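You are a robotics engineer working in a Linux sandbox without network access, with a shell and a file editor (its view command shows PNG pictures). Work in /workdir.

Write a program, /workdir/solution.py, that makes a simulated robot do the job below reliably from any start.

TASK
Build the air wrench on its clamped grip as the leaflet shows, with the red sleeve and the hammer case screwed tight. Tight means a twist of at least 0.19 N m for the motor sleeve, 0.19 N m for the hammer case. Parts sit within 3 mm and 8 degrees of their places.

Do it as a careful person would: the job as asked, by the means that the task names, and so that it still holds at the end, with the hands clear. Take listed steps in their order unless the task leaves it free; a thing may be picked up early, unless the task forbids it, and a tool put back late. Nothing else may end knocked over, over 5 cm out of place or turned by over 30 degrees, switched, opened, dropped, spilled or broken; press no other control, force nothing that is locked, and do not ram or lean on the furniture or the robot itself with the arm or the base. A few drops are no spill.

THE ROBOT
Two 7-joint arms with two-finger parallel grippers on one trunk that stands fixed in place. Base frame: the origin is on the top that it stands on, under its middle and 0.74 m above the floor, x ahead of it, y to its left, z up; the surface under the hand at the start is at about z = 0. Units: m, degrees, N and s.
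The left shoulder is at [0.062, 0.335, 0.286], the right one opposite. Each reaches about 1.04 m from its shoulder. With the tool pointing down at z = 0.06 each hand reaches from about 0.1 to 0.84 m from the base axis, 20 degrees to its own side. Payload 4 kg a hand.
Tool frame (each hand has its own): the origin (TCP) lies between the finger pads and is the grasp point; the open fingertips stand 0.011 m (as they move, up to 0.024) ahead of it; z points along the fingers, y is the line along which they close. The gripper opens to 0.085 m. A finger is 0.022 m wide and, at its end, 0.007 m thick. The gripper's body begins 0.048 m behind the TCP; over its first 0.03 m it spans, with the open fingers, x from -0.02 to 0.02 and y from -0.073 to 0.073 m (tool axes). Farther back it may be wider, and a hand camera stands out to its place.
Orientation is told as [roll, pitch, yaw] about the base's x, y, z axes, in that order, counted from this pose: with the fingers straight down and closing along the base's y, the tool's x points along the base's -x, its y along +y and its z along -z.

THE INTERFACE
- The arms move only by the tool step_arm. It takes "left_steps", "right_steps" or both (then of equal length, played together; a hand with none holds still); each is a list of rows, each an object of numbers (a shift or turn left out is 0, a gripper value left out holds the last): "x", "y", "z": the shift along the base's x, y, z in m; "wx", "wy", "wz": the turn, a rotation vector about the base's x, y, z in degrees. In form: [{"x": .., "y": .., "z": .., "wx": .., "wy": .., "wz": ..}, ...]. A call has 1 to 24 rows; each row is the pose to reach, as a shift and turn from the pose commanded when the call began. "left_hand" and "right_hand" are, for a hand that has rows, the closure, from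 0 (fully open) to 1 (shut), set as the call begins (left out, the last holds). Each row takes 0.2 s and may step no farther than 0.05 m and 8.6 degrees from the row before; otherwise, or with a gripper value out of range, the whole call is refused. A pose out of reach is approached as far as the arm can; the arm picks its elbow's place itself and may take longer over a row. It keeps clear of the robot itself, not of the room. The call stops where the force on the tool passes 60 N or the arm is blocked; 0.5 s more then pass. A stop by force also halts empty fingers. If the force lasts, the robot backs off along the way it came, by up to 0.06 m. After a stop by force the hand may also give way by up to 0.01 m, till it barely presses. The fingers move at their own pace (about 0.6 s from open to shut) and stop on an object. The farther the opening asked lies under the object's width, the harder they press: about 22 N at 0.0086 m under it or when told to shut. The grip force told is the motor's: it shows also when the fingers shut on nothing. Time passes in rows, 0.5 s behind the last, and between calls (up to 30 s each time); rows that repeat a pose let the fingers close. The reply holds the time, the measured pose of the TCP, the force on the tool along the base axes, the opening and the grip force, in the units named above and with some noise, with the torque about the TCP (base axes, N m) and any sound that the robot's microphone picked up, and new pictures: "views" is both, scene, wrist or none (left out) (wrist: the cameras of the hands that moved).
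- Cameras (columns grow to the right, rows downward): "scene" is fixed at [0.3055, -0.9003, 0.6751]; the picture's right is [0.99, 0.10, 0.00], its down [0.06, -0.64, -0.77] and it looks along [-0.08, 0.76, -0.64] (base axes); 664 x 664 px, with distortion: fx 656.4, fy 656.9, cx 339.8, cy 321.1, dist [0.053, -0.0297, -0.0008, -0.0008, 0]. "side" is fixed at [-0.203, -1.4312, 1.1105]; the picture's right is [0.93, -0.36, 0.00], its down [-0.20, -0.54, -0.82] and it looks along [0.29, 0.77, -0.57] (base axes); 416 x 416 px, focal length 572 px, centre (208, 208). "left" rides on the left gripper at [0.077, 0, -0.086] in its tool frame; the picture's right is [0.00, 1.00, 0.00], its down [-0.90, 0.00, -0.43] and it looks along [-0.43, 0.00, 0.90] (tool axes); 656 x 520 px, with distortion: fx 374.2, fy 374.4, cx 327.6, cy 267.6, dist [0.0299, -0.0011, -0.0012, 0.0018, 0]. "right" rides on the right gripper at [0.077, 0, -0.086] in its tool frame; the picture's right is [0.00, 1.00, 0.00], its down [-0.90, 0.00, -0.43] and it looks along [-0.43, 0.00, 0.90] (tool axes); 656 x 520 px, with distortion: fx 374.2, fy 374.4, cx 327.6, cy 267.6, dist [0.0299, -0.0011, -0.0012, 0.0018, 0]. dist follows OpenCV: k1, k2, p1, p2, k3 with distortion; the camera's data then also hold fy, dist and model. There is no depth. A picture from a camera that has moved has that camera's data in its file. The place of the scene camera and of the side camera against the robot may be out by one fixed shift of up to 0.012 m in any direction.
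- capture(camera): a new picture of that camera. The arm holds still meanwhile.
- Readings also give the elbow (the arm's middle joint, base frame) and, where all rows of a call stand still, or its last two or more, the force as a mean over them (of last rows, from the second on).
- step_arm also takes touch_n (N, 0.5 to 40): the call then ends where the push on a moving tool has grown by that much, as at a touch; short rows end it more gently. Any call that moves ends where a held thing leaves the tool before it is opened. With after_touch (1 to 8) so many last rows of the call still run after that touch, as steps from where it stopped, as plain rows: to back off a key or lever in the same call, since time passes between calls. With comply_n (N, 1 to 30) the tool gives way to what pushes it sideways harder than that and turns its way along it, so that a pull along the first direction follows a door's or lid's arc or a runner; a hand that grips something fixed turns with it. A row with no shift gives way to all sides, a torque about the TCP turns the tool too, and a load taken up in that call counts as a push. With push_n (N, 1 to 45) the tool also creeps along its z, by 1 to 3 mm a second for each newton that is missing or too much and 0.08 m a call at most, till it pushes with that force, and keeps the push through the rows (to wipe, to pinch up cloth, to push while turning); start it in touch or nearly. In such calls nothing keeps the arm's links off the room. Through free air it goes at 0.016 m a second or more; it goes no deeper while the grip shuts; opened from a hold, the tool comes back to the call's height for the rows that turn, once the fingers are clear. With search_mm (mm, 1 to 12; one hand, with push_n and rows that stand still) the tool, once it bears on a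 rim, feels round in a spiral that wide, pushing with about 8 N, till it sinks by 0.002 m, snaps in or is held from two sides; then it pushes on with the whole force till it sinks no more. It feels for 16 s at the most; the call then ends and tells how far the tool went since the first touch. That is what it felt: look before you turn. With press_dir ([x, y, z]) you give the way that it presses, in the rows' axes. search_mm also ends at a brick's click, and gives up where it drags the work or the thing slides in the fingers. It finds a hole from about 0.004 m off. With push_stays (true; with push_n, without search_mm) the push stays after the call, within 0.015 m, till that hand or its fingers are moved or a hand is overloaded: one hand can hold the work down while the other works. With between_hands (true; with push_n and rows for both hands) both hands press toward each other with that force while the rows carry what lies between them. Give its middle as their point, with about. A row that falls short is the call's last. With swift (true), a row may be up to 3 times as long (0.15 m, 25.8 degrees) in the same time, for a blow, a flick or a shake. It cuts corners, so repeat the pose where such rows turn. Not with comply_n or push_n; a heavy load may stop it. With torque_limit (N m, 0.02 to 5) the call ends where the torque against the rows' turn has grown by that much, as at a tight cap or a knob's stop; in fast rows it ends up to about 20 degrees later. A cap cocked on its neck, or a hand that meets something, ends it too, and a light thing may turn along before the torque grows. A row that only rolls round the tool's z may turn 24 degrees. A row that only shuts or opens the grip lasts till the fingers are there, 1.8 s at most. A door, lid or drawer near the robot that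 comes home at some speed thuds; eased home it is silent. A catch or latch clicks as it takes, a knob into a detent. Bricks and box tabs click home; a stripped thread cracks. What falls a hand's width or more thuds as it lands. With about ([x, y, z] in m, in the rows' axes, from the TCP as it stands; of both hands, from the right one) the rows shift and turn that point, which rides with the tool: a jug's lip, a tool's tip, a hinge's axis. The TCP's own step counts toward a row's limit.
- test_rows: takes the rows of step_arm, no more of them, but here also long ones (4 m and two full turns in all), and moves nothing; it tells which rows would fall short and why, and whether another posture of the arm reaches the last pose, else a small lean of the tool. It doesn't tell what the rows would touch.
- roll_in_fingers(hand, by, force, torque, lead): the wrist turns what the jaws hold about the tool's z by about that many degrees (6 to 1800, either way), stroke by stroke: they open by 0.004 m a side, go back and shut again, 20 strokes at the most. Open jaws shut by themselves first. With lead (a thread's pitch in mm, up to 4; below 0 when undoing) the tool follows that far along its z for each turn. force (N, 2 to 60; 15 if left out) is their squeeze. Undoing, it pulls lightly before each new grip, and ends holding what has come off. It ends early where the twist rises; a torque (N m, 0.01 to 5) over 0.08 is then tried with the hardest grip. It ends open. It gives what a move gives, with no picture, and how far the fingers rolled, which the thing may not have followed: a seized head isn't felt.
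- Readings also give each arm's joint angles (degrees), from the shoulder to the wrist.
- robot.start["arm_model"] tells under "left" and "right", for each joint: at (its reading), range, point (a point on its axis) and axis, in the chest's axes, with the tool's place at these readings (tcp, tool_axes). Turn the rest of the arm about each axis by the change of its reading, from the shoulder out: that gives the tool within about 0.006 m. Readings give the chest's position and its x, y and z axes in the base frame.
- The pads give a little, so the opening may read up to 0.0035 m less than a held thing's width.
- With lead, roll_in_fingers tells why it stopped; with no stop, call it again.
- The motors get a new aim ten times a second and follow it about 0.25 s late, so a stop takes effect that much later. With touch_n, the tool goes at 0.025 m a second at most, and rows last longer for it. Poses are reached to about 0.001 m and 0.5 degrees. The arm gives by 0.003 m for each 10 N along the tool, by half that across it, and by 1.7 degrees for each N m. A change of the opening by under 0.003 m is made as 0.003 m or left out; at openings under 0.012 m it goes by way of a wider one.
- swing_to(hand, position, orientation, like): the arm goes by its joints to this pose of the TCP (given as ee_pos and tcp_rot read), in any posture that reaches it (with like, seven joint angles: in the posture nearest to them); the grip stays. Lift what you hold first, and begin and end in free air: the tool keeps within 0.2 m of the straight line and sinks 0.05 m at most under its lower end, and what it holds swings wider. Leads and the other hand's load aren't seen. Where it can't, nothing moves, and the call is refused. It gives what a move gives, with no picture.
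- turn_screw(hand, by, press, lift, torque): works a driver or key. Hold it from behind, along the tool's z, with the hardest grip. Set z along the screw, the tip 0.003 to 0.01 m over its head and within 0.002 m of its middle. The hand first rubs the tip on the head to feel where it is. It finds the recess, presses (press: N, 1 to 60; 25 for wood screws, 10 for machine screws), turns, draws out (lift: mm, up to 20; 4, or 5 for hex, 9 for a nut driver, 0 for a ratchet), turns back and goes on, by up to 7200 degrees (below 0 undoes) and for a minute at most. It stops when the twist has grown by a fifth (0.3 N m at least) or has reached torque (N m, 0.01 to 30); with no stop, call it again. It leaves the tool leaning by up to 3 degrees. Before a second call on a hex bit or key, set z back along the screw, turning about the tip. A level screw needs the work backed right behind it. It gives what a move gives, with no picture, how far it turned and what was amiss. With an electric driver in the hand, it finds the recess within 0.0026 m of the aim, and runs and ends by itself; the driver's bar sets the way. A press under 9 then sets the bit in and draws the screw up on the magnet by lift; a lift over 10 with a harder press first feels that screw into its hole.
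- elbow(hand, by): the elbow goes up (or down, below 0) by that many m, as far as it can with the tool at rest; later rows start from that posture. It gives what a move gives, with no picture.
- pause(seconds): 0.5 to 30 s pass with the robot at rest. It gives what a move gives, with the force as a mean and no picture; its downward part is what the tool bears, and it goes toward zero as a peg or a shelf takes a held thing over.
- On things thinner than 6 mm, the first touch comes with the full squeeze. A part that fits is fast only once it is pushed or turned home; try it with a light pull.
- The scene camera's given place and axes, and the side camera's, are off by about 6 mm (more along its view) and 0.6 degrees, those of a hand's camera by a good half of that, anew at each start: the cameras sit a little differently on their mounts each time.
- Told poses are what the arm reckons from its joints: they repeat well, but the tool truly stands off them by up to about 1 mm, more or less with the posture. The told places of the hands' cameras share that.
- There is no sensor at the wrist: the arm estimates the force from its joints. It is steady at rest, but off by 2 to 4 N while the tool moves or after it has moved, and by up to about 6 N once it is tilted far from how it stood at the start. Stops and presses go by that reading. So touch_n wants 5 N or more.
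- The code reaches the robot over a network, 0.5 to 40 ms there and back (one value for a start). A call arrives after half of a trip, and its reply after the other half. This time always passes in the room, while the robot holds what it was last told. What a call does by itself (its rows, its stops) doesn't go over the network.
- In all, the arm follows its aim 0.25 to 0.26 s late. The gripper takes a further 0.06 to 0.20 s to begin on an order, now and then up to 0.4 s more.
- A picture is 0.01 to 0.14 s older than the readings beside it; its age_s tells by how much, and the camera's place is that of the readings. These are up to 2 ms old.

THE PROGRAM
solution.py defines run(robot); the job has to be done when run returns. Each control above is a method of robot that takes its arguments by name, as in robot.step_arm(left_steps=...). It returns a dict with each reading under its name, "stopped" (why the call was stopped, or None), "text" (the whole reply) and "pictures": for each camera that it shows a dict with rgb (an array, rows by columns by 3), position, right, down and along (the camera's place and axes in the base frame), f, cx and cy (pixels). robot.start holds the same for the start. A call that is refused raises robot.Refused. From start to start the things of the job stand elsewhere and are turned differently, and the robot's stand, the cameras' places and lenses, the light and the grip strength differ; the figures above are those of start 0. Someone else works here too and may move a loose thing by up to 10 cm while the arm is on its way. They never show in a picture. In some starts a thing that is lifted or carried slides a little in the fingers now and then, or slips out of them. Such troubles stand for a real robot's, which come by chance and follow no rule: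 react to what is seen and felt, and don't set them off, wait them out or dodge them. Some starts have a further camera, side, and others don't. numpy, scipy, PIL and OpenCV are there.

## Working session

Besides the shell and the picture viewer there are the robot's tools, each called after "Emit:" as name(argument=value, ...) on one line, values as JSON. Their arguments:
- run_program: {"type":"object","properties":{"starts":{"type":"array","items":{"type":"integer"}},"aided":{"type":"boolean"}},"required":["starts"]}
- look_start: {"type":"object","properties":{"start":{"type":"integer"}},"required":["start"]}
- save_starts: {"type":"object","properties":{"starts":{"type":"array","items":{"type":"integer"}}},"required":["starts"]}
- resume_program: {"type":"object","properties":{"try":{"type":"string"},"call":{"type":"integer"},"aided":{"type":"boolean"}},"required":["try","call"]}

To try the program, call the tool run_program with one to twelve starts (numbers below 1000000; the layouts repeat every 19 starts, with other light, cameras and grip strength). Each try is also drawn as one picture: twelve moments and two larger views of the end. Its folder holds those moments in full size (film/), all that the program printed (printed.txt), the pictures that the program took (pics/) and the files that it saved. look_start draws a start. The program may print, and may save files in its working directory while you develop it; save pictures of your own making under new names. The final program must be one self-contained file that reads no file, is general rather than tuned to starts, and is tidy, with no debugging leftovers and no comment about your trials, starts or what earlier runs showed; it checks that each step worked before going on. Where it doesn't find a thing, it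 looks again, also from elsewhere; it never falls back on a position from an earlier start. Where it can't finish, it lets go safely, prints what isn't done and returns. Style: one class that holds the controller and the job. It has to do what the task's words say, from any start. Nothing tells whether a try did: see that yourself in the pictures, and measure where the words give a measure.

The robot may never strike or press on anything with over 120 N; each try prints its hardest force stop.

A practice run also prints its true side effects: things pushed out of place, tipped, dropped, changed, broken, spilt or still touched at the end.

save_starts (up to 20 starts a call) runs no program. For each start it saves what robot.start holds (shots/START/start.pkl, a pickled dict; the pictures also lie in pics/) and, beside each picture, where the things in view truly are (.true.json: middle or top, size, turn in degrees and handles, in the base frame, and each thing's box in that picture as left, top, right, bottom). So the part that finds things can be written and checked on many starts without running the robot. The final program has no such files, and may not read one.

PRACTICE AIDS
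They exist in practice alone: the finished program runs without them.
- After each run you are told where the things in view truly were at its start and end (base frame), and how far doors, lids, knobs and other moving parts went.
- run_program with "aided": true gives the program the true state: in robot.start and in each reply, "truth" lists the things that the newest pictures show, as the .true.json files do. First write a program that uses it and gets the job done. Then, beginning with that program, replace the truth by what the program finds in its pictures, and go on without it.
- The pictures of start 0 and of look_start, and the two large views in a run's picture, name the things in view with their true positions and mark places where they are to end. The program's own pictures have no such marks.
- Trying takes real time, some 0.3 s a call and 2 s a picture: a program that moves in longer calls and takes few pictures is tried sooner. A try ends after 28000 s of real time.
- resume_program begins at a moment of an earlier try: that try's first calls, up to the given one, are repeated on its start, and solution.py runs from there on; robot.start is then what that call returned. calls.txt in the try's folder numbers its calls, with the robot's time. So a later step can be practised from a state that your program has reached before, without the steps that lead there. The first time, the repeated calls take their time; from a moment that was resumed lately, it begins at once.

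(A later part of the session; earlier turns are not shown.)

```bash
cd /workdir; cat src/20_class.py
```

```text
class Builder:
    """The controller and the job. InterruptedError ends one attempt, RuntimeError the whole job."""

    def __init__(self, robot):
        self.robot, self.state = robot, robot.start
        self.arm = {hand: self.read_arm(hand) for hand in HANDS}
        self.aim = {hand: self.pose(hand) for hand in HANDS}
        self.mount = {hand: inv(self.pose(hand)) @ self.told_camera(robot.start["pictures"][hand])
                      for hand in HANDS}
        self.bench = -0.0006
        self.room = np.zeros(MAP_SHAPE, np.float32)
        self.wood = np.zeros(MAP_SHAPE, np.uint8)
        self.grip = {}
        self.parts = []
        self.steps = leaflet()
        self.held = None
        self.rest = {"left": self.station(0.4, 0.26), "right": self.station(0.4, -0.52)}
        self.parked = set()
        self.trail = None
        self.traces = {}
        self.phantoms = []

    def log(self, *words):  #D
        def show(w):  #D
            if isinstance(w, np.ndarray): return "[" + " ".join("%.1f" % x for x in w.ravel()) + "]"  #D
            return "%.2f" % w if isinstance(w, float) else str(w)  #D
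        with open("log.txt", "a") as f: print("%.0f" % self.state["time"], *map(show, words), file=f)  #D
  #D
    # ------------------------------------------------------------ the arms

    def pose(self, hand):
        R = Rotation.from_euler("xyz", self.state[hand + "_tcp_rot"], degrees=True).as_matrix()
        return frame(self.state[hand + "_ee_pos"], R @ DOWN)

    def width(self, hand):
        return self.state[hand + "_gripper_width"]

    def joints(self, hand):
        return np.array([self.state[hand + "_joint angles"]])

    def read_arm(self, hand):
        model = self.state["arm_model"][hand]
        arm = record(at=np.array(model["at"]), range=np.array(model["range"]), axes=unit(np.array(model["axis"])),
                     points=np.vstack([model["point"], model["tcp"]]) + self.state["chest position"],
                     tool=np.array(model["tool_axes"]).T)
        points, axes, tool = (value[0] for value in self.chain(arm, np.zeros((1, 7))))
        arm.signs, arm.upright = np.round(axes.sum(1)), tool[:3, :3]
        arm.shoulder, arm.lengths = np.r_[points[0, :2], points[1, 2]], np.diff(points[1::2, 2])
        return arm

    @staticmethod
    def chain(arm, joints):
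        """The joints' places and axes and the tool's pose, for rows of joint angles."""
        R, points, axes = np.tile(np.eye(3), (len(joints), 1, 1)), [np.tile(arm.points[0], (len(joints), 1))], []
        for j, axis in enumerate(arm.axes):
            axes.append(R @ axis)
            R = R @ turn(axis, joints[:, j] - arm.at[j])
            points.append(points[-1] + R @ (arm.points[j + 1] - arm.points[j]))
        return np.stack(points, 1), np.stack(axes, 1), frame(points[-1], R @ arm.tool)

    def postures(self, hand, tools):
        """Joint angles with the elbow up for these tool poses, and the degrees left to the nearest limit."""
        arm = self.arm[hand]
        upper, fore, wrist = arm.lengths
        reach = tools[:, :3, 3] - wrist * tools[:, :3, 2] - arm.shoulder
        length = norm(reach, axis=1)
        bend = np.arccos(np.clip((length ** 2 - upper ** 2 - fore ** 2) / (2 * upper * fore), -1, 1))
        lean = np.arccos(reach[:, 2] / length) - np.arctan2(fore * np.sin(bend), upper + fore * np.cos(bend))
        heading, lean, bend = np.degrees([np.arctan2(reach[:, 1], reach[:, 0]), lean, bend])
        M = np.swapaxes(turn(Z, heading) @ turn(Y, lean + bend), 1, 2) @ tools[:, :3, :3] @ arm.upright.T
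        hand_joints = np.degrees(np.c_[np.arctan2(M[:, 1, 2], M[:, 0, 2]), np.arccos(np.clip(M[:, 2, 2], -1, 1)),
                                       np.arctan2(M[:, 2, 1], -M[:, 2, 0])])
        flipped = abs(hand_joints[:, 0]) > 110
        hand_joints[flipped] = hand_joints[flipped] * [1, -1, 1] + [180, 0, 180]
        joints = wrap(np.c_[heading, lean, 0 * lean, bend, hand_joints] * arm.signs)
        spare = np.minimum(joints - arm.range[:, 0], arm.range[:, 1] - joints) * [1, 1, 1, 2, 1, 1, 0.6]
        return joints, np.minimum(spare.min(1), bend - 20)

    def links(self, hand, joints):
        """Points along the arm from above the shoulder to the palm, for rows of joint angles."""
        points = self.chain(self.arm[hand], joints)[0]
        return np.stack([points[:, j] + share * (points[:, j + 2] - points[:, j])
                         for j, shares in ((1, (0.4, 0.55, 0.7, 0.85)), (3, (0, 0.2, 0.4, 0.6, 0.8)),
                                           (5, (0, 0.2, 0.4, 0.6, 0.8))) for share in shares], 1)

    # --------------------------------------------------------------- moving

    @staticmethod
    def between(A, B, stride):
        shift, twist = B[:3, 3] - A[:3, 3], rotvec(B[:3, :3] @ A[:3, :3].T)
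        count = max(1, math.ceil(norm(shift) / stride), math.ceil(norm(twist) / 8))
        return [twisted(A, np.r_[shift, twist] * (k + 1) / count) for k in range(count)]

    def rows(self, hand, poses):
        A = self.aim[hand]
        return [dict(zip(("x", "y", "z", "wx", "wy", "wz"),
                         map(float, np.r_[T[:3, 3] - A[:3, 3], rotvec(T[:3, :3] @ A[:3, :3].T)]))) for T in poses]

    def move(self, hand, goal, stride=0.04, opening=None, **options):
        """Goes straight to a pose, by so much a row; whether a touch ended it early."""
        poses = self.between(self.aim[hand], goal, stride)
        if opening is not None:
            options[hand + "_hand"] = float(np.clip(1 - opening / 0.085, 0, 1))
        for first in range(0, len(poses), 24):
            start, part = self.aim[hand], poses[first:first + 24]
            self.state = self.robot.step_arm(**{hand + "_steps": self.rows(hand, part)}, **options)
            if self.state["stopped"] and "on the row's line" in self.state["text"]:
                way = part[-1][:3, 3] - start[:3, 3]
                share = (self.pose(hand)[:3, 3] - start[:3, 3]) @ way / (way @ way + 1e-12)
                self.aim[hand] = shifted(part[-1], (np.clip(share, 0, 1) - 1) * way)
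                self.check_hold()
                return True
            self.check_arrival(hand, part[-1])
        return False

    def check_arrival(self, hand, goal):
        stopped, here = self.state["stopped"], self.pose(hand)
        short = norm(here[:3, 3] - goal[:3, 3]) > 0.008 or norm(rotvec(here[:3, :3] @ goal[:3, :3].T)) > 3
        self.aim[hand] = here if stopped or short else goal
        self.parked.discard(hand)
        if stopped or short: self.log("STOP", hand, (stopped or "")[:90], (here[:3, 3] - goal[:3, 3]) / MM, here[:3, 3] / MM, "" if stopped else self.state["text"][-400:])  #D
        self.check_hold()
        if stopped or short:
            raise InterruptedError(f"the {hand} arm was held up")

    def check_hold(self):
        """Gives the held part up as lost when the fingers no longer stand as wide as it is."""
        held = self.held
        if held and not -min(0.005, 0.7 * held.hold.width) < self.width(held.hand) - held.hold.width < 0.0025:
            self.held, self.trail = None, apply(self.pose(held.hand) @ held.T, Z * held.sort.height / 2)
            self.log("LOST", held.sort.name, self.width(held.hand) / MM, self.trail / MM)  #D
            raise InterruptedError(f"the {held.sort.name} is not in the fingers")

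    def nudge(self, hand, by, **options):
        return self.move(hand, shifted(self.aim[hand], by), **options)

    def trim(self, hand, goal, within):
        """Corrects the aim till the tool reads this near to the goal across the vertical."""
        for _ in range(3):
            miss = (goal[:3, 3] - self.pose(hand)[:3, 3]) * [1, 1, 0]
            self.log("    trim", miss[:2] / MM, rotvec(goal[:3, :3] @ self.pose(hand)[:3, :3].T))  #D
            if norm(miss) < within:
                break
            self.nudge(hand, miss)

    def swing(self, hand, goal, joints=None, splits=3):
        """Goes to a pose by the joints; a swing that is refused is made in halves."""
        joints = self.postures(hand, goal[None])[0] if joints is None else joints
        orientation = Rotation.from_matrix(goal[:3, :3] @ DOWN).as_euler("xyz", degrees=True)
        before, t0 = self.joints(hand), self.state["time"]  #D
        try:
            self.state = self.robot.swing_to(hand=hand, position=goal[:3, 3].tolist(),
                                             orientation=orientation.tolist(), like=joints[0].tolist())
        except self.robot.Refused as refusal:
            self.log("REFUSED", refusal, self.joints(hand), joints)  #D
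            if not splits:
                raise InterruptedError(f"the {hand} arm finds no way") from refusal
            middle = (self.joints(hand) + joints) / 2
            self.swing(hand, self.chain(self.arm[hand], middle)[2][0], middle, splits - 1)
            self.swing(hand, goal, joints, splits - 1)
        else:
            self.log("    swing", hand, abs(self.joints(hand) - before).max(), self.state["time"] - t0, self.joints(hand), abs(self.joints(hand) - joints).max())  #D
            self.check_arrival(hand, goal)

    def route(self, hand, goal):
        """By how much both ends of a swing are best raised, and whether it then clears all that is known."""
        start, idle = self.aim[hand], other_than(hand)
        points = [finger_skin(self.width(hand), self.width(hand))[::3], HAND_SKIN[::2]]
        if self.held and self.held.hand == hand:
            points.append(apply(self.held.T, self.held.sort.skin[::9]))
        heights = self.heights()
        tall = heights * (heights > 0.31)
        ceiling = np.maximum(grown(heights - tall, 0.02).clip(0.04, None) + 0.02, grown(tall, 0.004))
        other_arm = np.vstack([self.links(idle, self.joints(idle))[0], self.pose(idle)[:3, 3]])
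        drift = self.joints(hand) - self.postures(hand, start[None])[0]
        options = []
        for lifts in sorted(product((0, 0.03, 0.06, 0.1, 0.15, 0.21, 0.28), repeat=2), key=sum):
            joints, spare = self.postures(hand, shifted(np.array([start, goal]), np.outer(lifts, Z)))
            path = np.linspace(joints[0] + drift[0], joints[1], 40)
            swept = apply(self.chain(self.arm[hand], path)[2], np.vstack(points))
            fouls = (swept[..., 2] < ceiling[cells_of(swept)]).sum() + 1000 * (spare[np.array(lifts) > 0] < 2).sum()
            if idle not in self.parked:
                fouls += 6 * (norm(swept[::2, ::3, None] - other_arm, axis=3) < 0.1).sum()
            options.append((fouls, lifts))
            if not fouls:
                break
        fouls, lifts = min(options, key=lambda option: option[0])
        return *lifts, not fouls

    def hop(self, hand, goal):
        """Goes up as far as needed, and swings to above a pose."""
        first, last, _ = self.route(hand, goal)
        while first and self.aim[hand][2, 3] < 0.55:
            self.nudge(hand, Z * first, stride=0.025)
            first, last, _ = self.route(hand, goal)
        if not _: self.log("  UNCLEAR", hand, self.aim[hand][:3, 3] / MM, goal[:3, 3] / MM, last)  #D
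        self.swing(hand, shifted(goal, Z * last))

    def cross(self, hand, goal, opening=None):
        """Goes up, across and down to a pose; by way of the open bench where the direct way isn't clear."""
        if not self.route(hand, goal)[2]:
            self.log("  DETOUR")  #D
            idle_near = other_than(hand) not in self.parked
            y = 0.45 * (self.arm[hand].shoulder[1] + goal[1, 3]) / 2
            self.hop(hand, self.rest[hand] if idle_near else self.station(0.42, y, 0.38))
        self.hop(hand, goal)
        if self.aim[hand][2, 3] > goal[2, 3] + 0.002 or opening:
            self.move(hand, goal, 0.025, opening)

    def travel(self, hand, goal, opening=None):
        self.park(other_than(hand))
        self.cross(hand, goal, opening)

    @staticmethod
    def station(x, y, z=0.4, pitch=0):
        """The tool's pose that puts its camera at this place."""
        return frame([x, y, z], turn(Y, pitch) @ turn(Z, 180) @ DOWN) @ frame([-0.077, 0, 0.086])

    def park(self, hand):
        if hand not in self.parked:
            self.cross(hand, self.rest[hand])
            self.parked.add(hand)

    def look(self, hand):
        reply = self.robot.capture(camera=hand)
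        self.state = {**self.state, **reply}
        idle = other_than(hand)
        arm = self.links(idle, self.joints(idle))[0]
        view = self.make_view(reply["pictures"][hand], hand, self.pose(hand), self.width(hand),
                              np.vstack([STAND, np.c_[arm, np.full(len(arm), 0.06)]]))
        for hull in finger_hulls(self.width(idle))[1:] * (idle not in self.parked):
            self.blank(view, view.clear, apply(self.pose(idle), hull))
        self.save(view)  #D
        return view

    def save(self, view):  #D
        import pickle  #D
        self.shots = getattr(self, "shots", 0) + 1  #D
        self.log("    look", self.shots)  #D
        keep = {k: getattr(view, k) for k in ("hand", "tool", "width", "focal", "centre", "dist")}  #D
        with open("views.pkl", "ab") as f:  #D
            pickle.dump(dict(keep, n=self.shots, truth=self.state.get('truth'), mount=dict(self.mount), grip=dict(self.grip), bench=self.bench,  #D
                             held=self.held and (self.held.sort.name, self.held.T, self.pose(self.held.hand), self.held.hand),  #D
                             parts=[(p.sort.name, '', p.T) for p in self.parts], room=self.shots == 15 and (self.room, self.wood),  #D
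                             stack=[(s.sort.name, s.seat) for s in self.steps if s.done],  #D
                             jpg=cv2.imencode(".jpg", view.soft, [1, 97, cv2.IMWRITE_JPEG_SAMPLING_FACTOR, cv2.IMWRITE_JPEG_SAMPLING_FACTOR_444])[1]), f)  #D
  #D
```

```bash
cd /workdir; cat src/30_vision.py src/32_find.py
```

```text
    # -------------------------------------------------------------- pictures

    def make_view(self, picture, hand, tool, width, balls=()):
        """A picture with its lens, the hand's pose, and a mask of what the robot doesn't cover."""
        view = record(hand=hand, tool=tool, width=width, edges=None, labels=None,
                      soft=cv2.GaussianBlur(np.ascontiguousarray(picture["rgb"]), (0, 0), 0.6),
                      focal=np.array([picture["f"], picture.get("fy", picture["f"])]),
                      centre=np.array([picture["cx"], picture["cy"]]),
                      dist=np.array(picture.get("dist", np.zeros(5))))
        view.free = np.ones(view.soft.shape[:2], np.uint8)
        for hull in finger_hulls(width):
            self.blank(view, view.free, apply(tool, hull))
        view.free = cv2.erode(view.free, np.ones((7, 7), np.uint8), borderValue=0)
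        view.clear = view.free.copy()
        sphere = unit(np.array(list(product((-1, 0, 1), repeat=3))))
        camera = self.camera(view)
        for ball in balls:
            if (ball[:3] - camera[:3, 3]) @ camera[:3, 2] > 2 * ball[3]:
                self.blank(view, view.clear, ball[:3] + 1.1 * ball[3] * sphere)
        return view

    def blank(self, view, mask, points):
        outline = self.project(view, points).clip(-3000, 3000).astype(np.int32)
        cv2.fillConvexPoly(mask, cv2.convexHull(outline), 0)

    @staticmethod
    def told_camera(picture):
        u, _, vt = np.linalg.svd(np.c_[picture["right"], picture["down"], picture["along"]])
        return frame(picture["position"], u @ vt)

    def camera(self, view):
        return view.tool @ self.mount[view.hand]

    def project(self, view, points):
        seen = apply(inv(self.camera(view)), points)
        depth = np.maximum(seen[..., 2], 1e-3)
        x, y = seen[..., 0] / depth, seen[..., 1] / depth
        k1, k2, p1, p2, k3 = view.dist
        r = np.minimum(x * x + y * y, 3)
        gain = 1 + r * (k1 + r * (k2 + r * k3))
        return np.stack([x * gain + 2 * p1 * x * y + p2 * (r + 2 * x * x),
                         y * gain + p1 * (r + 2 * y * y) + 2 * p2 * x * y], -1) * view.focal + view.centre

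    def in_sight(self, view, points, screens):
        """Which points none of these bodies hides from the camera."""
        eye, seen = self.camera(view)[:3, 3], np.ones(len(points), bool)
        for body, T in screens:
            seen &= ~hidden(body.tubes, apply(inv(T), points), apply(inv(T), eye))
        return seen

    def outline(self, view, body, T, screens=(), on_hand=False):
        """The edges of a body that a view shows: points, pixels and normals in the picture."""
        eye = apply(inv(T), self.camera(view)[:3, 3])
        samples = np.vstack([body.edges] + [flanks(side, eye) for side in body.sides])
        samples = samples[~hidden(body.tubes, samples[:, :3], eye)]
        points = apply(T, samples[:, :3])
        uv = self.project(view, points)
        tangent = self.project(view, points + 1e-4 * samples[:, 3:] @ T[:3, :3].T) - uv
        keep = norm(tangent, axis=1) > (0.25 * np.median(norm(tangent, axis=1)) if len(uv) else 0)
        if len(uv) and not on_hand:
            keep &= sample(view.clear, uv[None], cv2.INTER_NEAREST)[0] > 0
        keep &= self.in_sight(view, points, screens)
        return points[keep], uv[keep], unit(tangent[keep])[:, ::-1] * [1, -1]

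    @staticmethod
    def find_edges(view, uv, normal, reach):
        """Offset (pixels) along each normal to the nearest clear edge, and how clear it is."""
        steps = np.arange(-reach - 1, reach + 1.01, 0.5)
        across = uv[:, None] + steps[None, :, None] * normal[:, None]
        aside = (normal[:, ::-1] * [1, -1])[:, None]
        profile = sum(sample(view.soft, across + k * aside).astype(np.float32) for k in (-1, 0, 1)) / 3
        slope = norm(profile[:, 2:] - profile[:, :-2], axis=2)
        contrast = slope / (profile[:, 1:-1].mean(2) + 25)
        steps = steps[1:-1]
        peak = (slope[:, 1:-1] >= slope[:, 2:]) & (slope[:, 1:-1] > slope[:, :-2])
        merit = peak * np.sqrt(contrast[:, 1:-1]) * np.exp(-(steps[1:-1] / reach) ** 2)
        row, best = np.arange(len(uv)), merit.argmax(1) + 1
        a, b, c = (slope[row, best + k] for k in (-1, 0, 1))
        found = merit.max(1) > 0
        offset = steps[best] + 0.25 * (a - c) / np.minimum(a - 2 * b + c, -1e-6)
        return offset * found, np.clip(contrast[row, best] / 0.1 - 0.15, 0, 1) * found

    @staticmethod
    def edge_maps(view):
        """Edge strength in eight directions, less the local clutter."""
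        if view.edges is None:
            dx, dy = (cv2.Sobel(view.soft, cv2.CV_32F, *order, scale=0.125) for order in ((1, 0), (0, 1)))
            level = view.soft.mean(2, dtype=np.float32) + 25
            maps = []
            for a in np.arange(8) * np.pi / 8:
                c, s = math.cos(a), math.sin(a)
                net = (norm(dx * c + dy * s, axis=2) - 0.8 * norm(dy * c - dx * s, axis=2)) / level
                strength = cv2.GaussianBlur(np.sqrt(np.clip(net / 0.16 - 0.08, 0, 1)), (0, 0), 0.7)
                maps.append(((strength - 0.7 * cv2.blur(strength, (13, 13))) * 127).astype(np.int8))
            view.edges = np.array(maps)
        return view.edges

    def edge_votes(self, view, uv, normal):
        """Summed edge strength for an outline at many trial places (uv: trials x points x 2)."""
        maps = self.edge_maps(view)
        way = np.round(np.arctan2(normal[:, 1], normal[:, 0]) / np.pi * 8).astype(int) % 8
        column = np.round(uv[..., 0]).astype(int).clip(0, maps.shape[2] - 1)
        row = np.round(uv[..., 1]).astype(int).clip(0, maps.shape[1] - 1)
        return maps[way, row, column].sum(-1) / 127

    def best_shift(self, view, body, T, span):
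        """The shift in the picture (pixels) that lays a body's outline or light face best."""
        steps = np.arange(-span, span + 1)
        shifts = np.stack(np.meshgrid(steps, steps), -1).reshape(-1, 1, 2)
        if hasattr(body, "light"):
            level = np.log(view.soft.mean(2, dtype=np.float32) + 5)
            light, dark = (sample(level, self.project(view, apply(T, spots)) + shifts)
                           for spots in (body.light, body.dark))
            votes = light.mean(1) - dark.mean(1) - light.std(1)
        else:
            _, uv, normal = self.outline(view, body, T)
            votes = self.edge_votes(view, uv + shifts, normal)
        return shifts[votes.argmax(), 0]

    def edge_rows(self, view, body, T, reach, screens=(), span=0, on_hand=False):
        """Linearised edge offsets by a twist of the body (base axes) and of the camera's mount."""
        points, uv, normal = self.outline(view, body, T, screens, on_hand)
        if len(uv) < 4:
            return np.zeros((0, 6)), np.zeros((0, 6)), np.zeros(0), np.zeros(0)
        shift = self.best_shift(view, body, T, span) if span else np.zeros(2)
        offset, weight = self.find_edges(view, uv + shift, normal, reach)
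        camera = self.camera(view)
        seen = apply(inv(camera), points)
        gain = normal * view.focal / seen[:, 2:]
        gain = np.c_[gain, -(gain * seen[:, :2]).sum(1) / seen[:, 2]]
        world = gain @ camera[:3, :3].T
        by_body = np.c_[world, np.cross(points - T[:3, 3], world) * np.pi / 180]
        by_mount = -np.c_[gain, np.cross(seen, gain) * np.pi / 180]
        return by_body, by_mount, offset + normal @ shift, weight

    def fit_mount(self, hand, views, grip):
        """Fits the camera's mount to its own finger pads and to the grip seen at several rolls."""
        spread = np.r_[0.01, 0.01, 0.003, 0.2, 0.2, 5, [0.004] * 3, [0.5] * 3, [0.0001] * 3 * len(views)]
        state = np.zeros(len(spread))
        rounds = [(reach, span, 0.0) for reach, span in ((3, 50), (2, 10), (2, 4), (2, 0), (2, 0))]
        rounds += [(reach, span, 0.2) for reach, span in ((3, 22), (3, 5), (3, 0), (2, 0), (2, 0),
                                                          (1.5, 0), (1.5, 0), (1.5, 0))]
        for reach, span, trust in rounds:
            blocks = []
            for k, view in enumerate(views):
                for pad in PADS:
                    _, by_mount, offset, weight = self.edge_rows(
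                        view, pad, view.tool, reach, span=0 if trust else span, on_hand=True)
                    J = np.zeros((len(offset), len(state)))
                    J[:, 6:12] = by_mount
                    blocks.append((J, offset, weight))
                if trust:
                    own = slice(12 + 3 * k, 15 + 3 * k)
                    by_body, by_mount, offset, weight = self.edge_rows(
                        view, GRIP, shifted(grip, (state * spread)[own]), reach, span=span)
                    J = np.zeros((len(offset), len(state)))
                    J[:, :6], J[:, 6:12], J[:, own] = by_body, by_mount, by_body[:, :3]
                    blocks.append((J, offset, weight * trust))
            J, offset, weight = (np.concatenate(column) for column in zip(*blocks))
            step = robust_step(J * spread, offset, weight, state, 0.3 * reach + 0.5 * span)
            state += step
            grip = twisted(grip, (step * spread)[:6])
            self.mount[hand] = self.mount[hand] @ twisted(np.eye(4), (step * spread)[6:12])
        return grip, np.median(abs(offset[weight > 0.05]))

    def fit(self, body, T, views, spread, reaches=(3, 2, 2, 1.5, 1.5), axes=np.eye(3), screens=()):
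        """Moves a body till its edges lie on those of the pictures; spread bounds the six freedoms."""
        basis = np.kron(np.eye(2), axes) * spread
        state = np.zeros(6)
        for reach in reaches:
            rows = [self.edge_rows(view, body, T, reach, screens) for view in views]
            J, _, offset, weight = (np.concatenate(column) for column in zip(*rows))
            step = robust_step(J @ basis, offset, weight, state, 0.3 * reach)
            state += step
            T = twisted(T, basis @ step)
        match = weight * np.exp(-(offset - J @ basis @ step) ** 2)
        return T, match.sum() / (len(match) + 3)

    def align(self, body, T, views, span, pitch, screens=()):
        """Tries the body on a grid of level shifts; the best place and its score."""
        steps = np.arange(-round(span / pitch), round(span / pitch) + 1) * pitch
        shifts = np.stack(np.meshgrid(steps, steps, 0), -1).reshape(-1, 3)
        votes, count = np.zeros(len(shifts)), 10
        for view in views:
            points, uv, normal = self.outline(view, body, T, screens)
            if len(uv):
                middle = points.mean(0)
                moved = self.project(view, middle + shifts) - self.project(view, middle)
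                votes += self.edge_votes(view, uv + moved[:, None], normal)
                count += len(uv)
        return shifted(T, shifts[votes.argmax()]), votes.max() / count

    def score(self, body, T, views, screens=()):
        """How well the pictures' edges bear out a body at this pose."""
        return self.align(body, T, views, 0, 1, screens)[1]

    # ------------------------------------------------------- finding things

    @staticmethod
    def labels(view):
        """The material of each pixel, judged against the bench's own colour in this picture."""
        if view.labels is None:
            level = np.log(view.soft.astype(np.float32) + 4)
            colour = level[..., ::2] - level[..., 1:2]
            some = colour[::4, ::4][view.clear[::4, ::4] > 0]
            green = -some.sum(1)
            bench = np.median(some[green >= np.percentile(green, 75)], 0)
            for _ in range(5):
                distance = norm(some - bench, axis=1)
                bench = np.median(some[distance <= max(0.08, distance.min())], 0)
            red, blue = (colour - bench).transpose(2, 0, 1)
            view.labels = np.argmin([(red - a) ** 2 + (blue - b) ** 2 for a, b in MATERIALS.values()],
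                                    0).astype(np.uint8)
        return view.labels

    def material(self, view, names):
        return np.array([name in names for name in MATERIALS], np.uint8)[self.labels(view)]

    def from_above(self, view, images, z):
        """Pictures laid onto the map of the bench, as if all they show were at this height."""
        rows, columns = ((np.arange(n // 8) * 8 + 3.5) * CELL for n in MAP_SHAPE)
        grid = np.stack(np.broadcast_arrays(rows[:, None] + MAP_ORIGIN[0], columns + MAP_ORIGIN[1], z), -1)
        uv = cv2.resize(self.project(view, grid).clip(-2000, 2000).astype(np.float32), MAP_SHAPE[::-1])
        return [sample(image.astype(np.float32), uv) for image in images]

    def coverage(self, views, names, z):
        """On the map: the share of the views that show these materials there, and how many views."""
        shown, seen = sum(
            np.array(self.from_above(view, [self.material(view, names) & view.clear, view.clear], z))
            for view in views)
        return shown / (seen + 0.1), seen

    @staticmethod
    def stencils(sort, way):
        """For each heading: weights on the map's cells, for the part's patch and against its border."""
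        reach = math.ceil((norm(apply(way.T, sort.skin)[:, :2], axis=1).max() + 0.008) / CELL)
        radius = np.hypot(*np.mgrid[-reach:reach + 1, -reach:reach + 1]) * CELL / MM
        if way.ring:
            outer, inner = way.ring
            patch = (radius <= outer) & (radius >= inner)
            border = (radius > outer + 2) & (radius < outer + 7) | (radius < inner - 3)
            yield 0, patch / patch.sum() - 0.8 * border / border.sum()
            return
        for heading in range(0, 360, 15):
            patch = np.zeros(radius.shape, np.uint8)
            cells = np.round(apply(spin(heading) @ way.T, sort.skin * [0.85, 0.85, 1]) / CELL).astype(int)
            patch[cells[:, 0] + reach, cells[:, 1] + reach] = 1
            border = grown(patch, 0.008) - grown(patch, 0.002)
            yield heading, patch / patch.sum() - 0.6 * border / border.sum()

    def patches(self, views, sort, way, floor, allowed, count):
        """Poses on a floor at which a part's coloured patch stands out, the likeliest first."""
        if not allowed.any():
            return []
        share = self.coverage(views, way.material.split(), floor + way.level)[0].astype(np.float32)
        merit, headings = np.zeros(MAP_SHAPE, np.float32), np.zeros(MAP_SHAPE)
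        for heading, stencil in self.stencils(sort, way):
            match = cv2.filter2D(share, -1, stencil) * allowed
            headings[match > merit] = heading
            merit = np.maximum(merit, match)
        found = []
        while len(found) < count and merit.max() > 0.2:
            cell = np.unravel_index(merit.argmax(), merit.shape)
            spot = frame([*(MAP_ORIGIN + np.array(cell) * CELL), floor])
            found.append(loose_part(sort, spot @ spin(headings[cell]) @ way.T, merit=merit[cell]))
            cv2.circle(merit, (int(cell[1]), int(cell[0])), len(stencil) // 2, 0, -1)
        return found

    def views_of(self, views, point):
        """The three nearest views that show a point."""
        showing = [view for view in views
                   if sample(view.clear, self.project(view, point)[None, None], cv2.INTER_NEAREST)[0, 0]]
        return sorted(showing, key=lambda view: norm(self.camera(view)[:3, 3] - point))[:3]

    def screens_for(self, part):
        """What may hide a part: the work, and the rack that a vane stands in."""
        screens = self.stack("left")
        if part.sort is VANE and part.T[2, 2] > 0.98 and self.wood[cells_of(part.T[:3, 3])]:
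            screens.append((record(tubes=[tube(100, -10, RACK / MM)]), frame([*part.T[:2, 3], 0])))
        return screens

    def settle(self, part, views, span, turns, loose=False):
        """Fits a part's place, heading and roll, and if loose its height and lean; the pose and its score."""
        sort, screens = part.sort, self.screens_for(part)
        trials = [self.align(sort, turned(part.T, turn(Z, degrees), middle_of(part)), views, span,
                             max(span / 12, 0.4 * MM), screens) for degrees in turns]
        T = max(trials, key=lambda trial: trial[1])[0]
        rolls = bool(sort.period and sort.rolls and abs(T[2, 2]) < 0.3)
        if rolls:
            trials = [self.align(sort, T @ spin(degrees), views, 0.0012, 0.0004, screens)
                      for degrees in wrap(np.arange(30) * sort.period / 30, sort.period)]
            T = max(trials, key=lambda trial: trial[1])[0]
        spread = [0.003, 0.003, 0.002 * loose, 5 * (loose or rolls), 5 * loose, 5 * (len(turns) > 1)]
        T, _ = self.fit(sort, T, views, spread, axes=turn(Z, bearing_of(T[:3, 2])), screens=screens)
        return T, self.score(sort, T, views, screens)

    @staticmethod
    def turns_for(part, within, either_end=False):
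        """The turns about the vertical to try for a part whose heading is known within so many degrees."""
        if not upright(part):
            turns = np.arange(0, 360, 4 if part.sort.height > 0.035 else 9)
            return turns[abs(wrap(turns, 180 if either_end else 360)) <= within]
        turns = np.unique(np.arange(-9, 9) * part.sort.period / 18)
        return turns[abs(turns) <= within]

    def floors(self, sort, way, everywhere):
        """The levels on which a part may rest, each with its area of the map."""
        grip = self.grip["left"]
        work = relief(np.vstack([apply(T, body.skin) for body, T in self.stack("left")]))
        floors = [(self.bench, (self.room == 0) & (work == 0))]
        if way in sort.leanings:
            floors = [(self.bench, (self.room < 0.03) & (work < 0.02))]
        if sort is VANE and way.ring:
            floors.insert(0, (self.bench + 0.003, self.wood))
        if not everywhere:
            return floors[:1]
        top = np.percentile(work[around(grip[:3, 3], 0.02) > 0], 60)
        return floors + [(self.bench + RACK, grown(self.wood, 0.004)), (top, around(grip[:3, 3], 0.025)),
                         (self.bench + 0.007, (work > 0) & (work < 0.009))]

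    def candidates(self, sort, ways, within, views, area, count, everywhere):
        """Parts of a sort as they may rest in an area, each fitted and scored."""
        found = []
        for way in ways:
            loose, span = way in sort.leanings, 0.006 + 0.1 * sort.height * (not way.ring)
            for floor, allowed in self.floors(sort, way, everywhere):
                for part in self.patches(views, sort, way, floor, area * allowed, count):
                    showing = self.views_of(views, middle_of(part))
                    if len(showing) > everywhere:
                        turns = self.turns_for(part, 90 if way.ring else within, either_end=True)
                        part.T, score = self.settle(part, showing, span, turns, loose)
                        part.score = score - 0.05 * loose
                        found.append(part)
        return found

    def find_grip(self, views):
        """The grip's pose, from its blue plate and then from its edges."""
        blue = (self.coverage(views, ["blue"], 0.007)[0] > 0.5).astype(np.uint8)
        best = (None, 0.12)
        for blob in cv2.findContours(grown(blue, 0.006), cv2.RETR_EXTERNAL, cv2.CHAIN_APPROX_SIMPLE)[0]:
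            box = cv2.boxPoints(cv2.minAreaRect(blob))[:, ::-1] * CELL + MAP_ORIGIN
            short, long = sorted((box[1] - box[0], box[2] - box[1]), key=norm)
            if norm(short) > 0.07 and 0.13 < norm(long) < 0.3:
                for end, degrees in product((0, 180), range(-6, 7)):
                    T = frame([*box.mean(0), 0.001]) @ spin(bearing_of(long) + end) @ frame([-0.052, 0, 0])
                    trial = self.align(GRIP, T @ spin(degrees), self.views_of(views, T[:3, 3]), 0.02, 0.001)
                    best = max(best, trial, key=lambda pair: pair[1])
        return best[0]

    def map_room(self, views):
        """Heights of all that isn't a part of the job: racks, walls, and bulky or unseen things."""
        share, seen = self.coverage(views, ["bench"], 0.005)
        taken = share * seen < 0.5
        taken[grown(relief(apply(self.grip["left"], GRIP.skin)) > 0, 0.012) > 0] = False
        for points in map(points_of, self.parts):
            taken[grown(relief(points) > 0, 0.012 + 0.25 * points[:, 2].max()) > 0] = False
        wood = opened(self.coverage(views, ["wood"], RACK)[0] > 0.5, 0.002)
        self.wood = opened(1 - opened(1 - wood, 0.014), 0.012)
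        for part in self.parts:
            if part.sort is BRONZE:
                self.wood[around(middle_of(part), 0.029) > 0] = 0
        self.wood = opened(self.wood, 0.01)
        large = grown(opened(taken, 0.05), 0.03) & taken
        bulky = large | grown(opened(self.wood, 0.036), 0.004)
        wall = opened(self.coverage(views, ["wall"], 0.0)[0] > 0.5, 0.012) & bulky
        far = MAP_ORIGIN[0] + CELL * np.arange(MAP_SHAPE[0])[:, None] > 0.45
        behind_foot = cv2.dilate(np.cumsum(large * far, 0, np.float32), np.ones((1, 31), np.uint8))
        slope = 1.8 * CELL * large * np.maximum(cv2.distanceTransform(large, cv2.DIST_L2, 3), behind_foot)
        self.room = np.max([0.012 * (opened(taken, 0.002) & grown(self.wood, 0.02)), RACK * self.wood,
                            bulky * np.minimum(0.08 + slope, 0.3), wall]
                           + [around(ball, ball[3]) * (ball[2] + ball[3]) for ball in STAND], 0).astype(np.float32)

    def wanted(self):
        """The sorts that are still to be built in and whose place isn't known."""
        sorts = [step.sort for step in self.steps if not step.done]
        for part in self.parts + [self.held] * bool(self.held):
            if part.sort in sorts:
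                sorts.remove(part.sort)
        return sorts

    def admit(self, found, least):
        """Adds those candidates to the parts that are wanted, well borne out, and not in another's place."""
        for part in sorted(found, key=lambda part: -part.score - 0.3 * part.merit):
            refuted = sum(phantom.sort is part.sort and norm(middle_of(phantom) - middle_of(part)) < 0.004
                          and abs(phantom.T[:3, 2] @ part.T[:3, 2]) > 0.98 for phantom in self.phantoms) > 1
            if (part.sort in self.wanted() and part.score > least and part.merit > 0.3 and not refuted
                    and not any(overlap(part, other) for other in self.parts)):
                self.parts.append(part)
                if self.trail is not None: self.log("  FOUND", part.sort.name, part.score, part.merit, middle_of(part) / MM, math.degrees(math.acos(np.clip(part.T[2, 2], -1, 1))))  #D

    def find_parts(self, views, area, tumbled=False):
        """Looks for the wanted sorts in an area: as they usually rest, or in every way if they may have tumbled."""
        area = area * (grown(self.room, 0.012) < 0.05)
        for sort in KINDS:
            found = []
            rounds = [(sort.usual, 12, 0.26), (sort.usual, 90, 0.19)]
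            if tumbled:
                rounds = [(sort.ways, 90, 0.33), (sort.leanings, 20 if sort.height > 2 * sort.radius else 90, 0.22)]
            for ways, within, least in rounds:
                if sort in self.wanted():
                    free = area * (relief(np.vstack([np.zeros((1, 3)), *map(points_of, self.parts)])) == 0)
                    spare = 1 if sort.radius > 0.015 or tumbled else 4
                    found += self.candidates(sort, ways, within, views, free, self.wanted().count(sort) + spare, tumbled)
                    self.admit(found, least)
```

```bash
cd /workdir; cat src/40_plan.py
```

```text
    # ------------------------------------------------------------- planning

    def stack(self, hand, without=None):
        """The grip and what is built on it, as this hand sees their places."""
        grip = self.grip[hand]
        built = [step for step in self.steps if step.done and step is not without]
        return [(GRIP, grip)] + [(step.sort, grip @ step.seat) for step in built]

    def heights(self, without=None, work=None):
        """The map of heights, without one part; work stands in for the grip and what is built on it."""
        if work is None:
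            work = self.stack("left") if self.grip else []
        points = [points_of(part) for part in self.parts if part is not without]
        return np.maximum(self.room, relief(np.vstack([np.zeros((1, 3))] + points + [apply(T, b.skin) for b, T in work])))

    @staticmethod
    def obstacles(heights, floor=0.0):
        """The heights over a floor, with growing margins (mm) around them."""
        heights = heights * (heights > floor + 0.003)
        maps = {margin: grown(heights, margin * MM) for margin in (0, 2, 5, 10, 18)}
        return record(maps=maps, coarse=cv2.dilate(maps[18], np.ones((41, 41), np.uint8)), floor=floor)

    @staticmethod
    def leaning(degrees):
        """The cost of a tool that leans so far."""
        return np.where(degrees < 56, degrees / 15 + (degrees / 55) ** 4, np.inf)

    def crowding(self, tools, fingers, obstacles):
        """How far each pose leans and how little room it leaves, coming from above; infinite where there is none."""
        lean = np.degrees(np.arccos(np.clip(-tools[:, 2, 2], -1, 1)))
        skew = abs(tools[:, 2, 1])
        cost = np.where(skew < 0.52, self.leaning(lean) - 0.8 * tools[:, 2, 0] + 8 * skew, np.inf)
        for points, penalties in ((fingers, {0: np.inf, 2: 3, 5: 1.5, 10: 0.4}), (HAND_SKIN, {5: np.inf, 10: 2, 18: 0.7})):
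            live = np.flatnonzero(np.isfinite(cost))
            placed = apply(tools[live], points)
            cells = cells_of(placed)
            for margin, penalty in penalties.items():
                under = obstacles.maps[margin][cells]
                least = np.where((under > 0) | (points is HAND_SKIN), under + 0.6 * margin * MM, obstacles.floor - 0.001)
                cost[live[(placed[..., 2] < least).any(1)]] += penalty
        return cost

    def strain(self, hand, tools, cost, obstacles, beside=None):
        """Adds how hard the arm reaches each pose, and one above it; infinite where it can't.

        The other hand stands at the pose beside, or else at rest.
        """
        idle = other_than(hand)
        idle = self.links(idle, self.postures(idle, (self.rest[idle] if beside is None else beside)[None])[0])[0]
        cost = cost.copy()
        for height in (0.1, 0):
            live = np.isfinite(cost)
            if live.any():
                joints, spare = self.postures(hand, shifted(tools[live], Z * height))
                links = self.links(hand, joints)
                apart = norm(links[:, :, None] - idle, axis=3).min((1, 2))
                low = (links[:, :10, 2] - 0.05 < obstacles.coarse[cells_of(links[:, :10])]).any(1)
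                effort = (abs(joints[:, 6]) / 600 + np.maximum(0, 25 - spare) / 25
                          + np.maximum(0, 25 - abs(joints[:, 5])) / 12 + np.maximum(0, 0.18 - apart) * 40)
                cost[live] += np.where((spare < 4) | (apart < 0.12) | low, np.inf, effort)
        return cost

    @staticmethod
    def way_out(tools):
        """The steepest direction in which the jaws come off a part."""
        return unit(Z - tools[..., :3, 1] * tools[..., 2:3, 1])

    def tools_for(self, part, T, grip, chosen, floor):
        """Tool poses for some grasps of a hold, with the fingertips over the floor; and which of them grip well."""
        tip = fingertip(grip.width)
        tools = T @ frame(grip.centre, grip.R[chosen])
        along = np.clip(grip.grasps[chosen, 2] * MM + np.clip(tools[:, 2, 0] / 0.7, -1, 1) * 0.006, -0.0085, 0.0085)
        tools = tools @ frame(np.c_[along, 0 * along, 0 * along + grip.depth - tip])
        lowest = (tools[:, 2, 3] + tip * tools[:, 2, 2] - 0.011 * abs(tools[:, 2, 0])
                  - (grip.width / 2 + 0.014) * abs(tools[:, 2, 1]))
        out = self.way_out(tools)
        tools = shifted(tools, out * (np.maximum(0, floor + 0.0008 - lowest) / out[:, 2].clip(0.1))[:, None])
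        centre = apply(inv(tools), apply(T, grip.centre)[None])[:, 0]
        bite = np.minimum(tip - centre[:, 2], 0.011 - abs(centre[:, 0]))
        body = np.vstack([finger_skin(grip.width + 0.006, grip.width)[::2], HAND_SKIN[HAND_SKIN[:, 2] > -0.065]])
        fouls = inside(part.sort.tubes, apply(inv(T) @ tools, body)).any(1)
        return tools, (bite > -0.0005) & ~fouls

    def picks(self, part, obstacles, holds, penalty):
        """The ways to take a part, the easiest first; penalty tells the extra cost of each pitch."""
        sort, found = part.sort, []
        poses = [part.T] + [end_for_end(sort, part.T)] * (sort.reversible and not part.sure)
        for T, grip in product(poses, holds):
            extra = penalty(abs(grip.grasps[:, 1])) + abs(grip.grasps[:, 2]) / 6
            chosen = np.flatnonzero(np.isfinite(extra) & (T[2, :3] @ grip.R[..., 2].T < -0.54)
                                    & (abs(T[2, :3] @ grip.R[..., 1].T) < 0.52))
            if not len(chosen):
                continue
            tools, sound = self.tools_for(part, T, grip, chosen, points_of(part)[:, 2].min())
            openings = np.clip(grip.width + np.array([0.013, 0.008, 0.0045]), 0.013, 0.085)
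            costs = np.array([self.crowding(tools, finger_skin(opening, grip.width), obstacles) + tightness
                              for opening, tightness in zip(openings, (0, 0.8, 2))])
            overhang = norm((apply(T, grip.centre) - middle_of(part))[:2]) / 0.008
            base = np.where(sound, costs.min(0) + extra[chosen] + overhang, np.inf)
            for hand in HANDS:
                cost = self.strain(hand, tools, base, obstacles) + 0.2 * (hand in self.parked)
                for failed_hand, R in part.failures:
                    cost += 4 * (failed_hand == hand) * (np.einsum("nij,ij->n", tools[:, :3, :3], R) > 2.8)
                found += [record(hand=hand, T=inv(tools[k]) @ T, offset=inv(part.T) @ tools[k], hold=grip,
                                 grasp=grip.grasps[chosen[k]], opening=openings[costs[:, k].argmin()],
                                 cost=cost[k], sure=part.sure, target=None) for k in np.flatnonzero(np.isfinite(cost))]
        return sorted(found, key=lambda pick: pick.cost)

    def best_seat(self, held, step, obstacles):
        """Of the turns in which a held part may go in, the easiest: its cost and the turn."""
        turns = spin(np.arange(0, 360, step.sort.period or 10))
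        local = shifted(step.seat, Z * (step.free - step.seat[2, 3])) @ turns @ inv(held.T)
        across = np.degrees(np.arccos(np.clip(abs(local[:, 0, 1]), 0, 1)))
        fits = (across < step.across + 3) & (norm(local[:, :2, 3], axis=1) >= step.outside)
        tools = self.grip[held.hand] @ local
        width = held.hold.width
        cost = self.crowding(tools, finger_skin(width + 0.008, width), obstacles) + across / 30 * (step.across < 90)
        cost = self.strain(held.hand, tools, np.where(fits, cost, np.inf), obstacles)
        return cost.min(), turns[cost.argmin()]

    def direct_pick(self, part, step, scene):
        """The easiest pick from which the part can go straight in, if there is one."""
        seats, best = {}, record(cost=np.inf)
        for pick in self.picks(part, scene.bench, step.sort.holds[:1],
                               lambda pitch: np.where(np.isin(pitch, step.pitches), 0, np.inf)):
            if pick.cost < best.cost and not (step.lead and pick.grasp[2]):
                key = pick.hand, pick.grasp[0] % (step.sort.period or 10), *pick.grasp[1:]
                if key not in seats:
                    seats[key] = self.best_seat(pick, step, scene.grip)[0]
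                pick.cost += seats[key]
                best = min(best, pick, key=lambda option: option.cost)
        return best if np.isfinite(best.cost) else None

    def free_places(self, held, sort, way, obstacles):
        """Poses in which a held part can be set down on the open bench, the easiest first."""
        hand, width = held.hand, held.hold.width
        room = cv2.distanceTransform((obstacles.maps[0] == 0).astype(np.uint8), cv2.DIST_L2, 3) * CELL
        spots = np.mgrid[0.12:0.56:0.02, -0.46:0.47:0.02].reshape(2, -1).T
        room = room[cells_of(spots)] - norm(apply(way.T, sort.skin)[:, :2], axis=1).max()
        reach, to_work = (norm(spots - point[:2], axis=1) for point in (self.arm[hand].shoulder, self.grip[hand][:, 3]))
        merit = (30 * np.minimum(room, 0.07) - 6 * np.maximum(abs(reach - 0.42), 0.08) - 3 * abs(to_work - 0.17)
                 - 10 * np.maximum(0, 0.24 - spots[:, 0]))
        merit[(room < 0.012) | (to_work < 0.11)] = -np.inf
        rolled = way.T @ spin(np.arange(0, 360, 360 if way.ring else 5 if sort.rolls else 180))
        skews = abs((rolled @ inv(held.T))[:, 2, 1])
        rolled = rolled[skews < skews.min() + 0.02]
        poses, merits = [], []
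        while len(merits) < 8 and np.isfinite(merit.max()):
            spot = spots[merit.argmax()]
            poses.append(np.vstack([frame([*spot, self.bench]) @ spin(yaw) @ rolled for yaw in range(0, 360, 20)]))
            merits.append(np.full(len(poses[-1]), merit.max()))
            merit[norm(spots - spot, axis=1) < 0.07] = -np.inf
        if not poses:
            return []
        poses = np.vstack(poses)
        tools = poses @ inv(held.T)
        cost = self.crowding(tools, finger_skin(min(0.085, width + 0.008), width), obstacles) - np.concatenate(merits)
        cost = self.strain(hand, tools, cost, obstacles)
        return [loose_part(sort, poses[k], laid_out=True, sure=held.sure)
                for k in np.argsort(cost) if np.isfinite(cost[k])]

    @staticmethod
    def stations(sort):
        """The ways in which a part is set down, from the nearest to its seat to the farthest."""
        return [min(ways, key=lambda way: way.tilt) for tilt in (0, 90, 180)
                for ways in [[way for way in sort.ways if abs(way.tilt - tilt) < 30]] if ways]

    def transfer(self, part, way, scene, sequel):
        """A pick that takes a part to rest in this way on the open bench, where its sequel is easiest."""
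        tried = set()
        for pick in self.picks(part, scene.bench, part.sort.holds, lambda pitch: self.leaning(abs(pitch - way.tilt))):
            key = pick.hand, pick.hold.identity, pick.grasp[1]
            if len(tried) < 8 and key not in tried:
                tried.add(key)
                least = np.inf
                for rank, target in enumerate(self.free_places(pick, part.sort, way, scene.open)[:40:5]):
                    following = sequel(target) if least > 3 + 0.3 * rank else None
                    if following and following.cost + 0.3 * rank < least:
                        least, pick.target = following.cost + 0.3 * rank, target
                if pick.target:
                    return pick
        return None

    def plan(self, part, step, scene, stops):
        """A pick after which the part goes in with so many stops on the bench; its target is the first stop."""
        if not stops:
            return self.direct_pick(part, step, scene)
        later = record(bench=scene.open, open=scene.open, grip=scene.grip)
        return self.transfer(part, self.stations(part.sort)[stops - 1], scene,
                             lambda target: self.plan(target, step, later, stops - 1))

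    def scene_for(self, part):
        heights = self.heights(part)
        return record(bench=self.obstacles(heights, points_of(part)[:, 2].min()), open=self.obstacles(heights, self.bench),
                      grip=self.obstacles(self.heights(part, self.stack("left")[:1]) * self.off_axis()))

    def off_axis(self):
        """The map's cells that the work doesn't cover."""
        return 1 - around(self.grip["left"][:3, 3], 0.033)

    def best_plan(self, part, step):
        """The plan with the fewest stops, unless one more stop is much easier."""
        scene, best = self.scene_for(part), None
        for stops in range(len(self.stations(part.sort)) + 1):
            if best and (best.cost < 9 + 3 * stops or part.laid_out and len(part.failures) < 2):
                break
            pick = self.plan(part, step, scene, stops)
            if pick:
                pick.cost += 3 * stops
                best = pick if not best or pick.cost < best.cost else best
        return best

    def clearing(self, part):
        """A pick that takes a part out of the way, if there is one."""
        scene = self.scene_for(part)
        picks = (self.transfer(part, way, scene, lambda _: record(cost=0)) for way in self.stations(part.sort))
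        return next(filter(None, picks), None)
```

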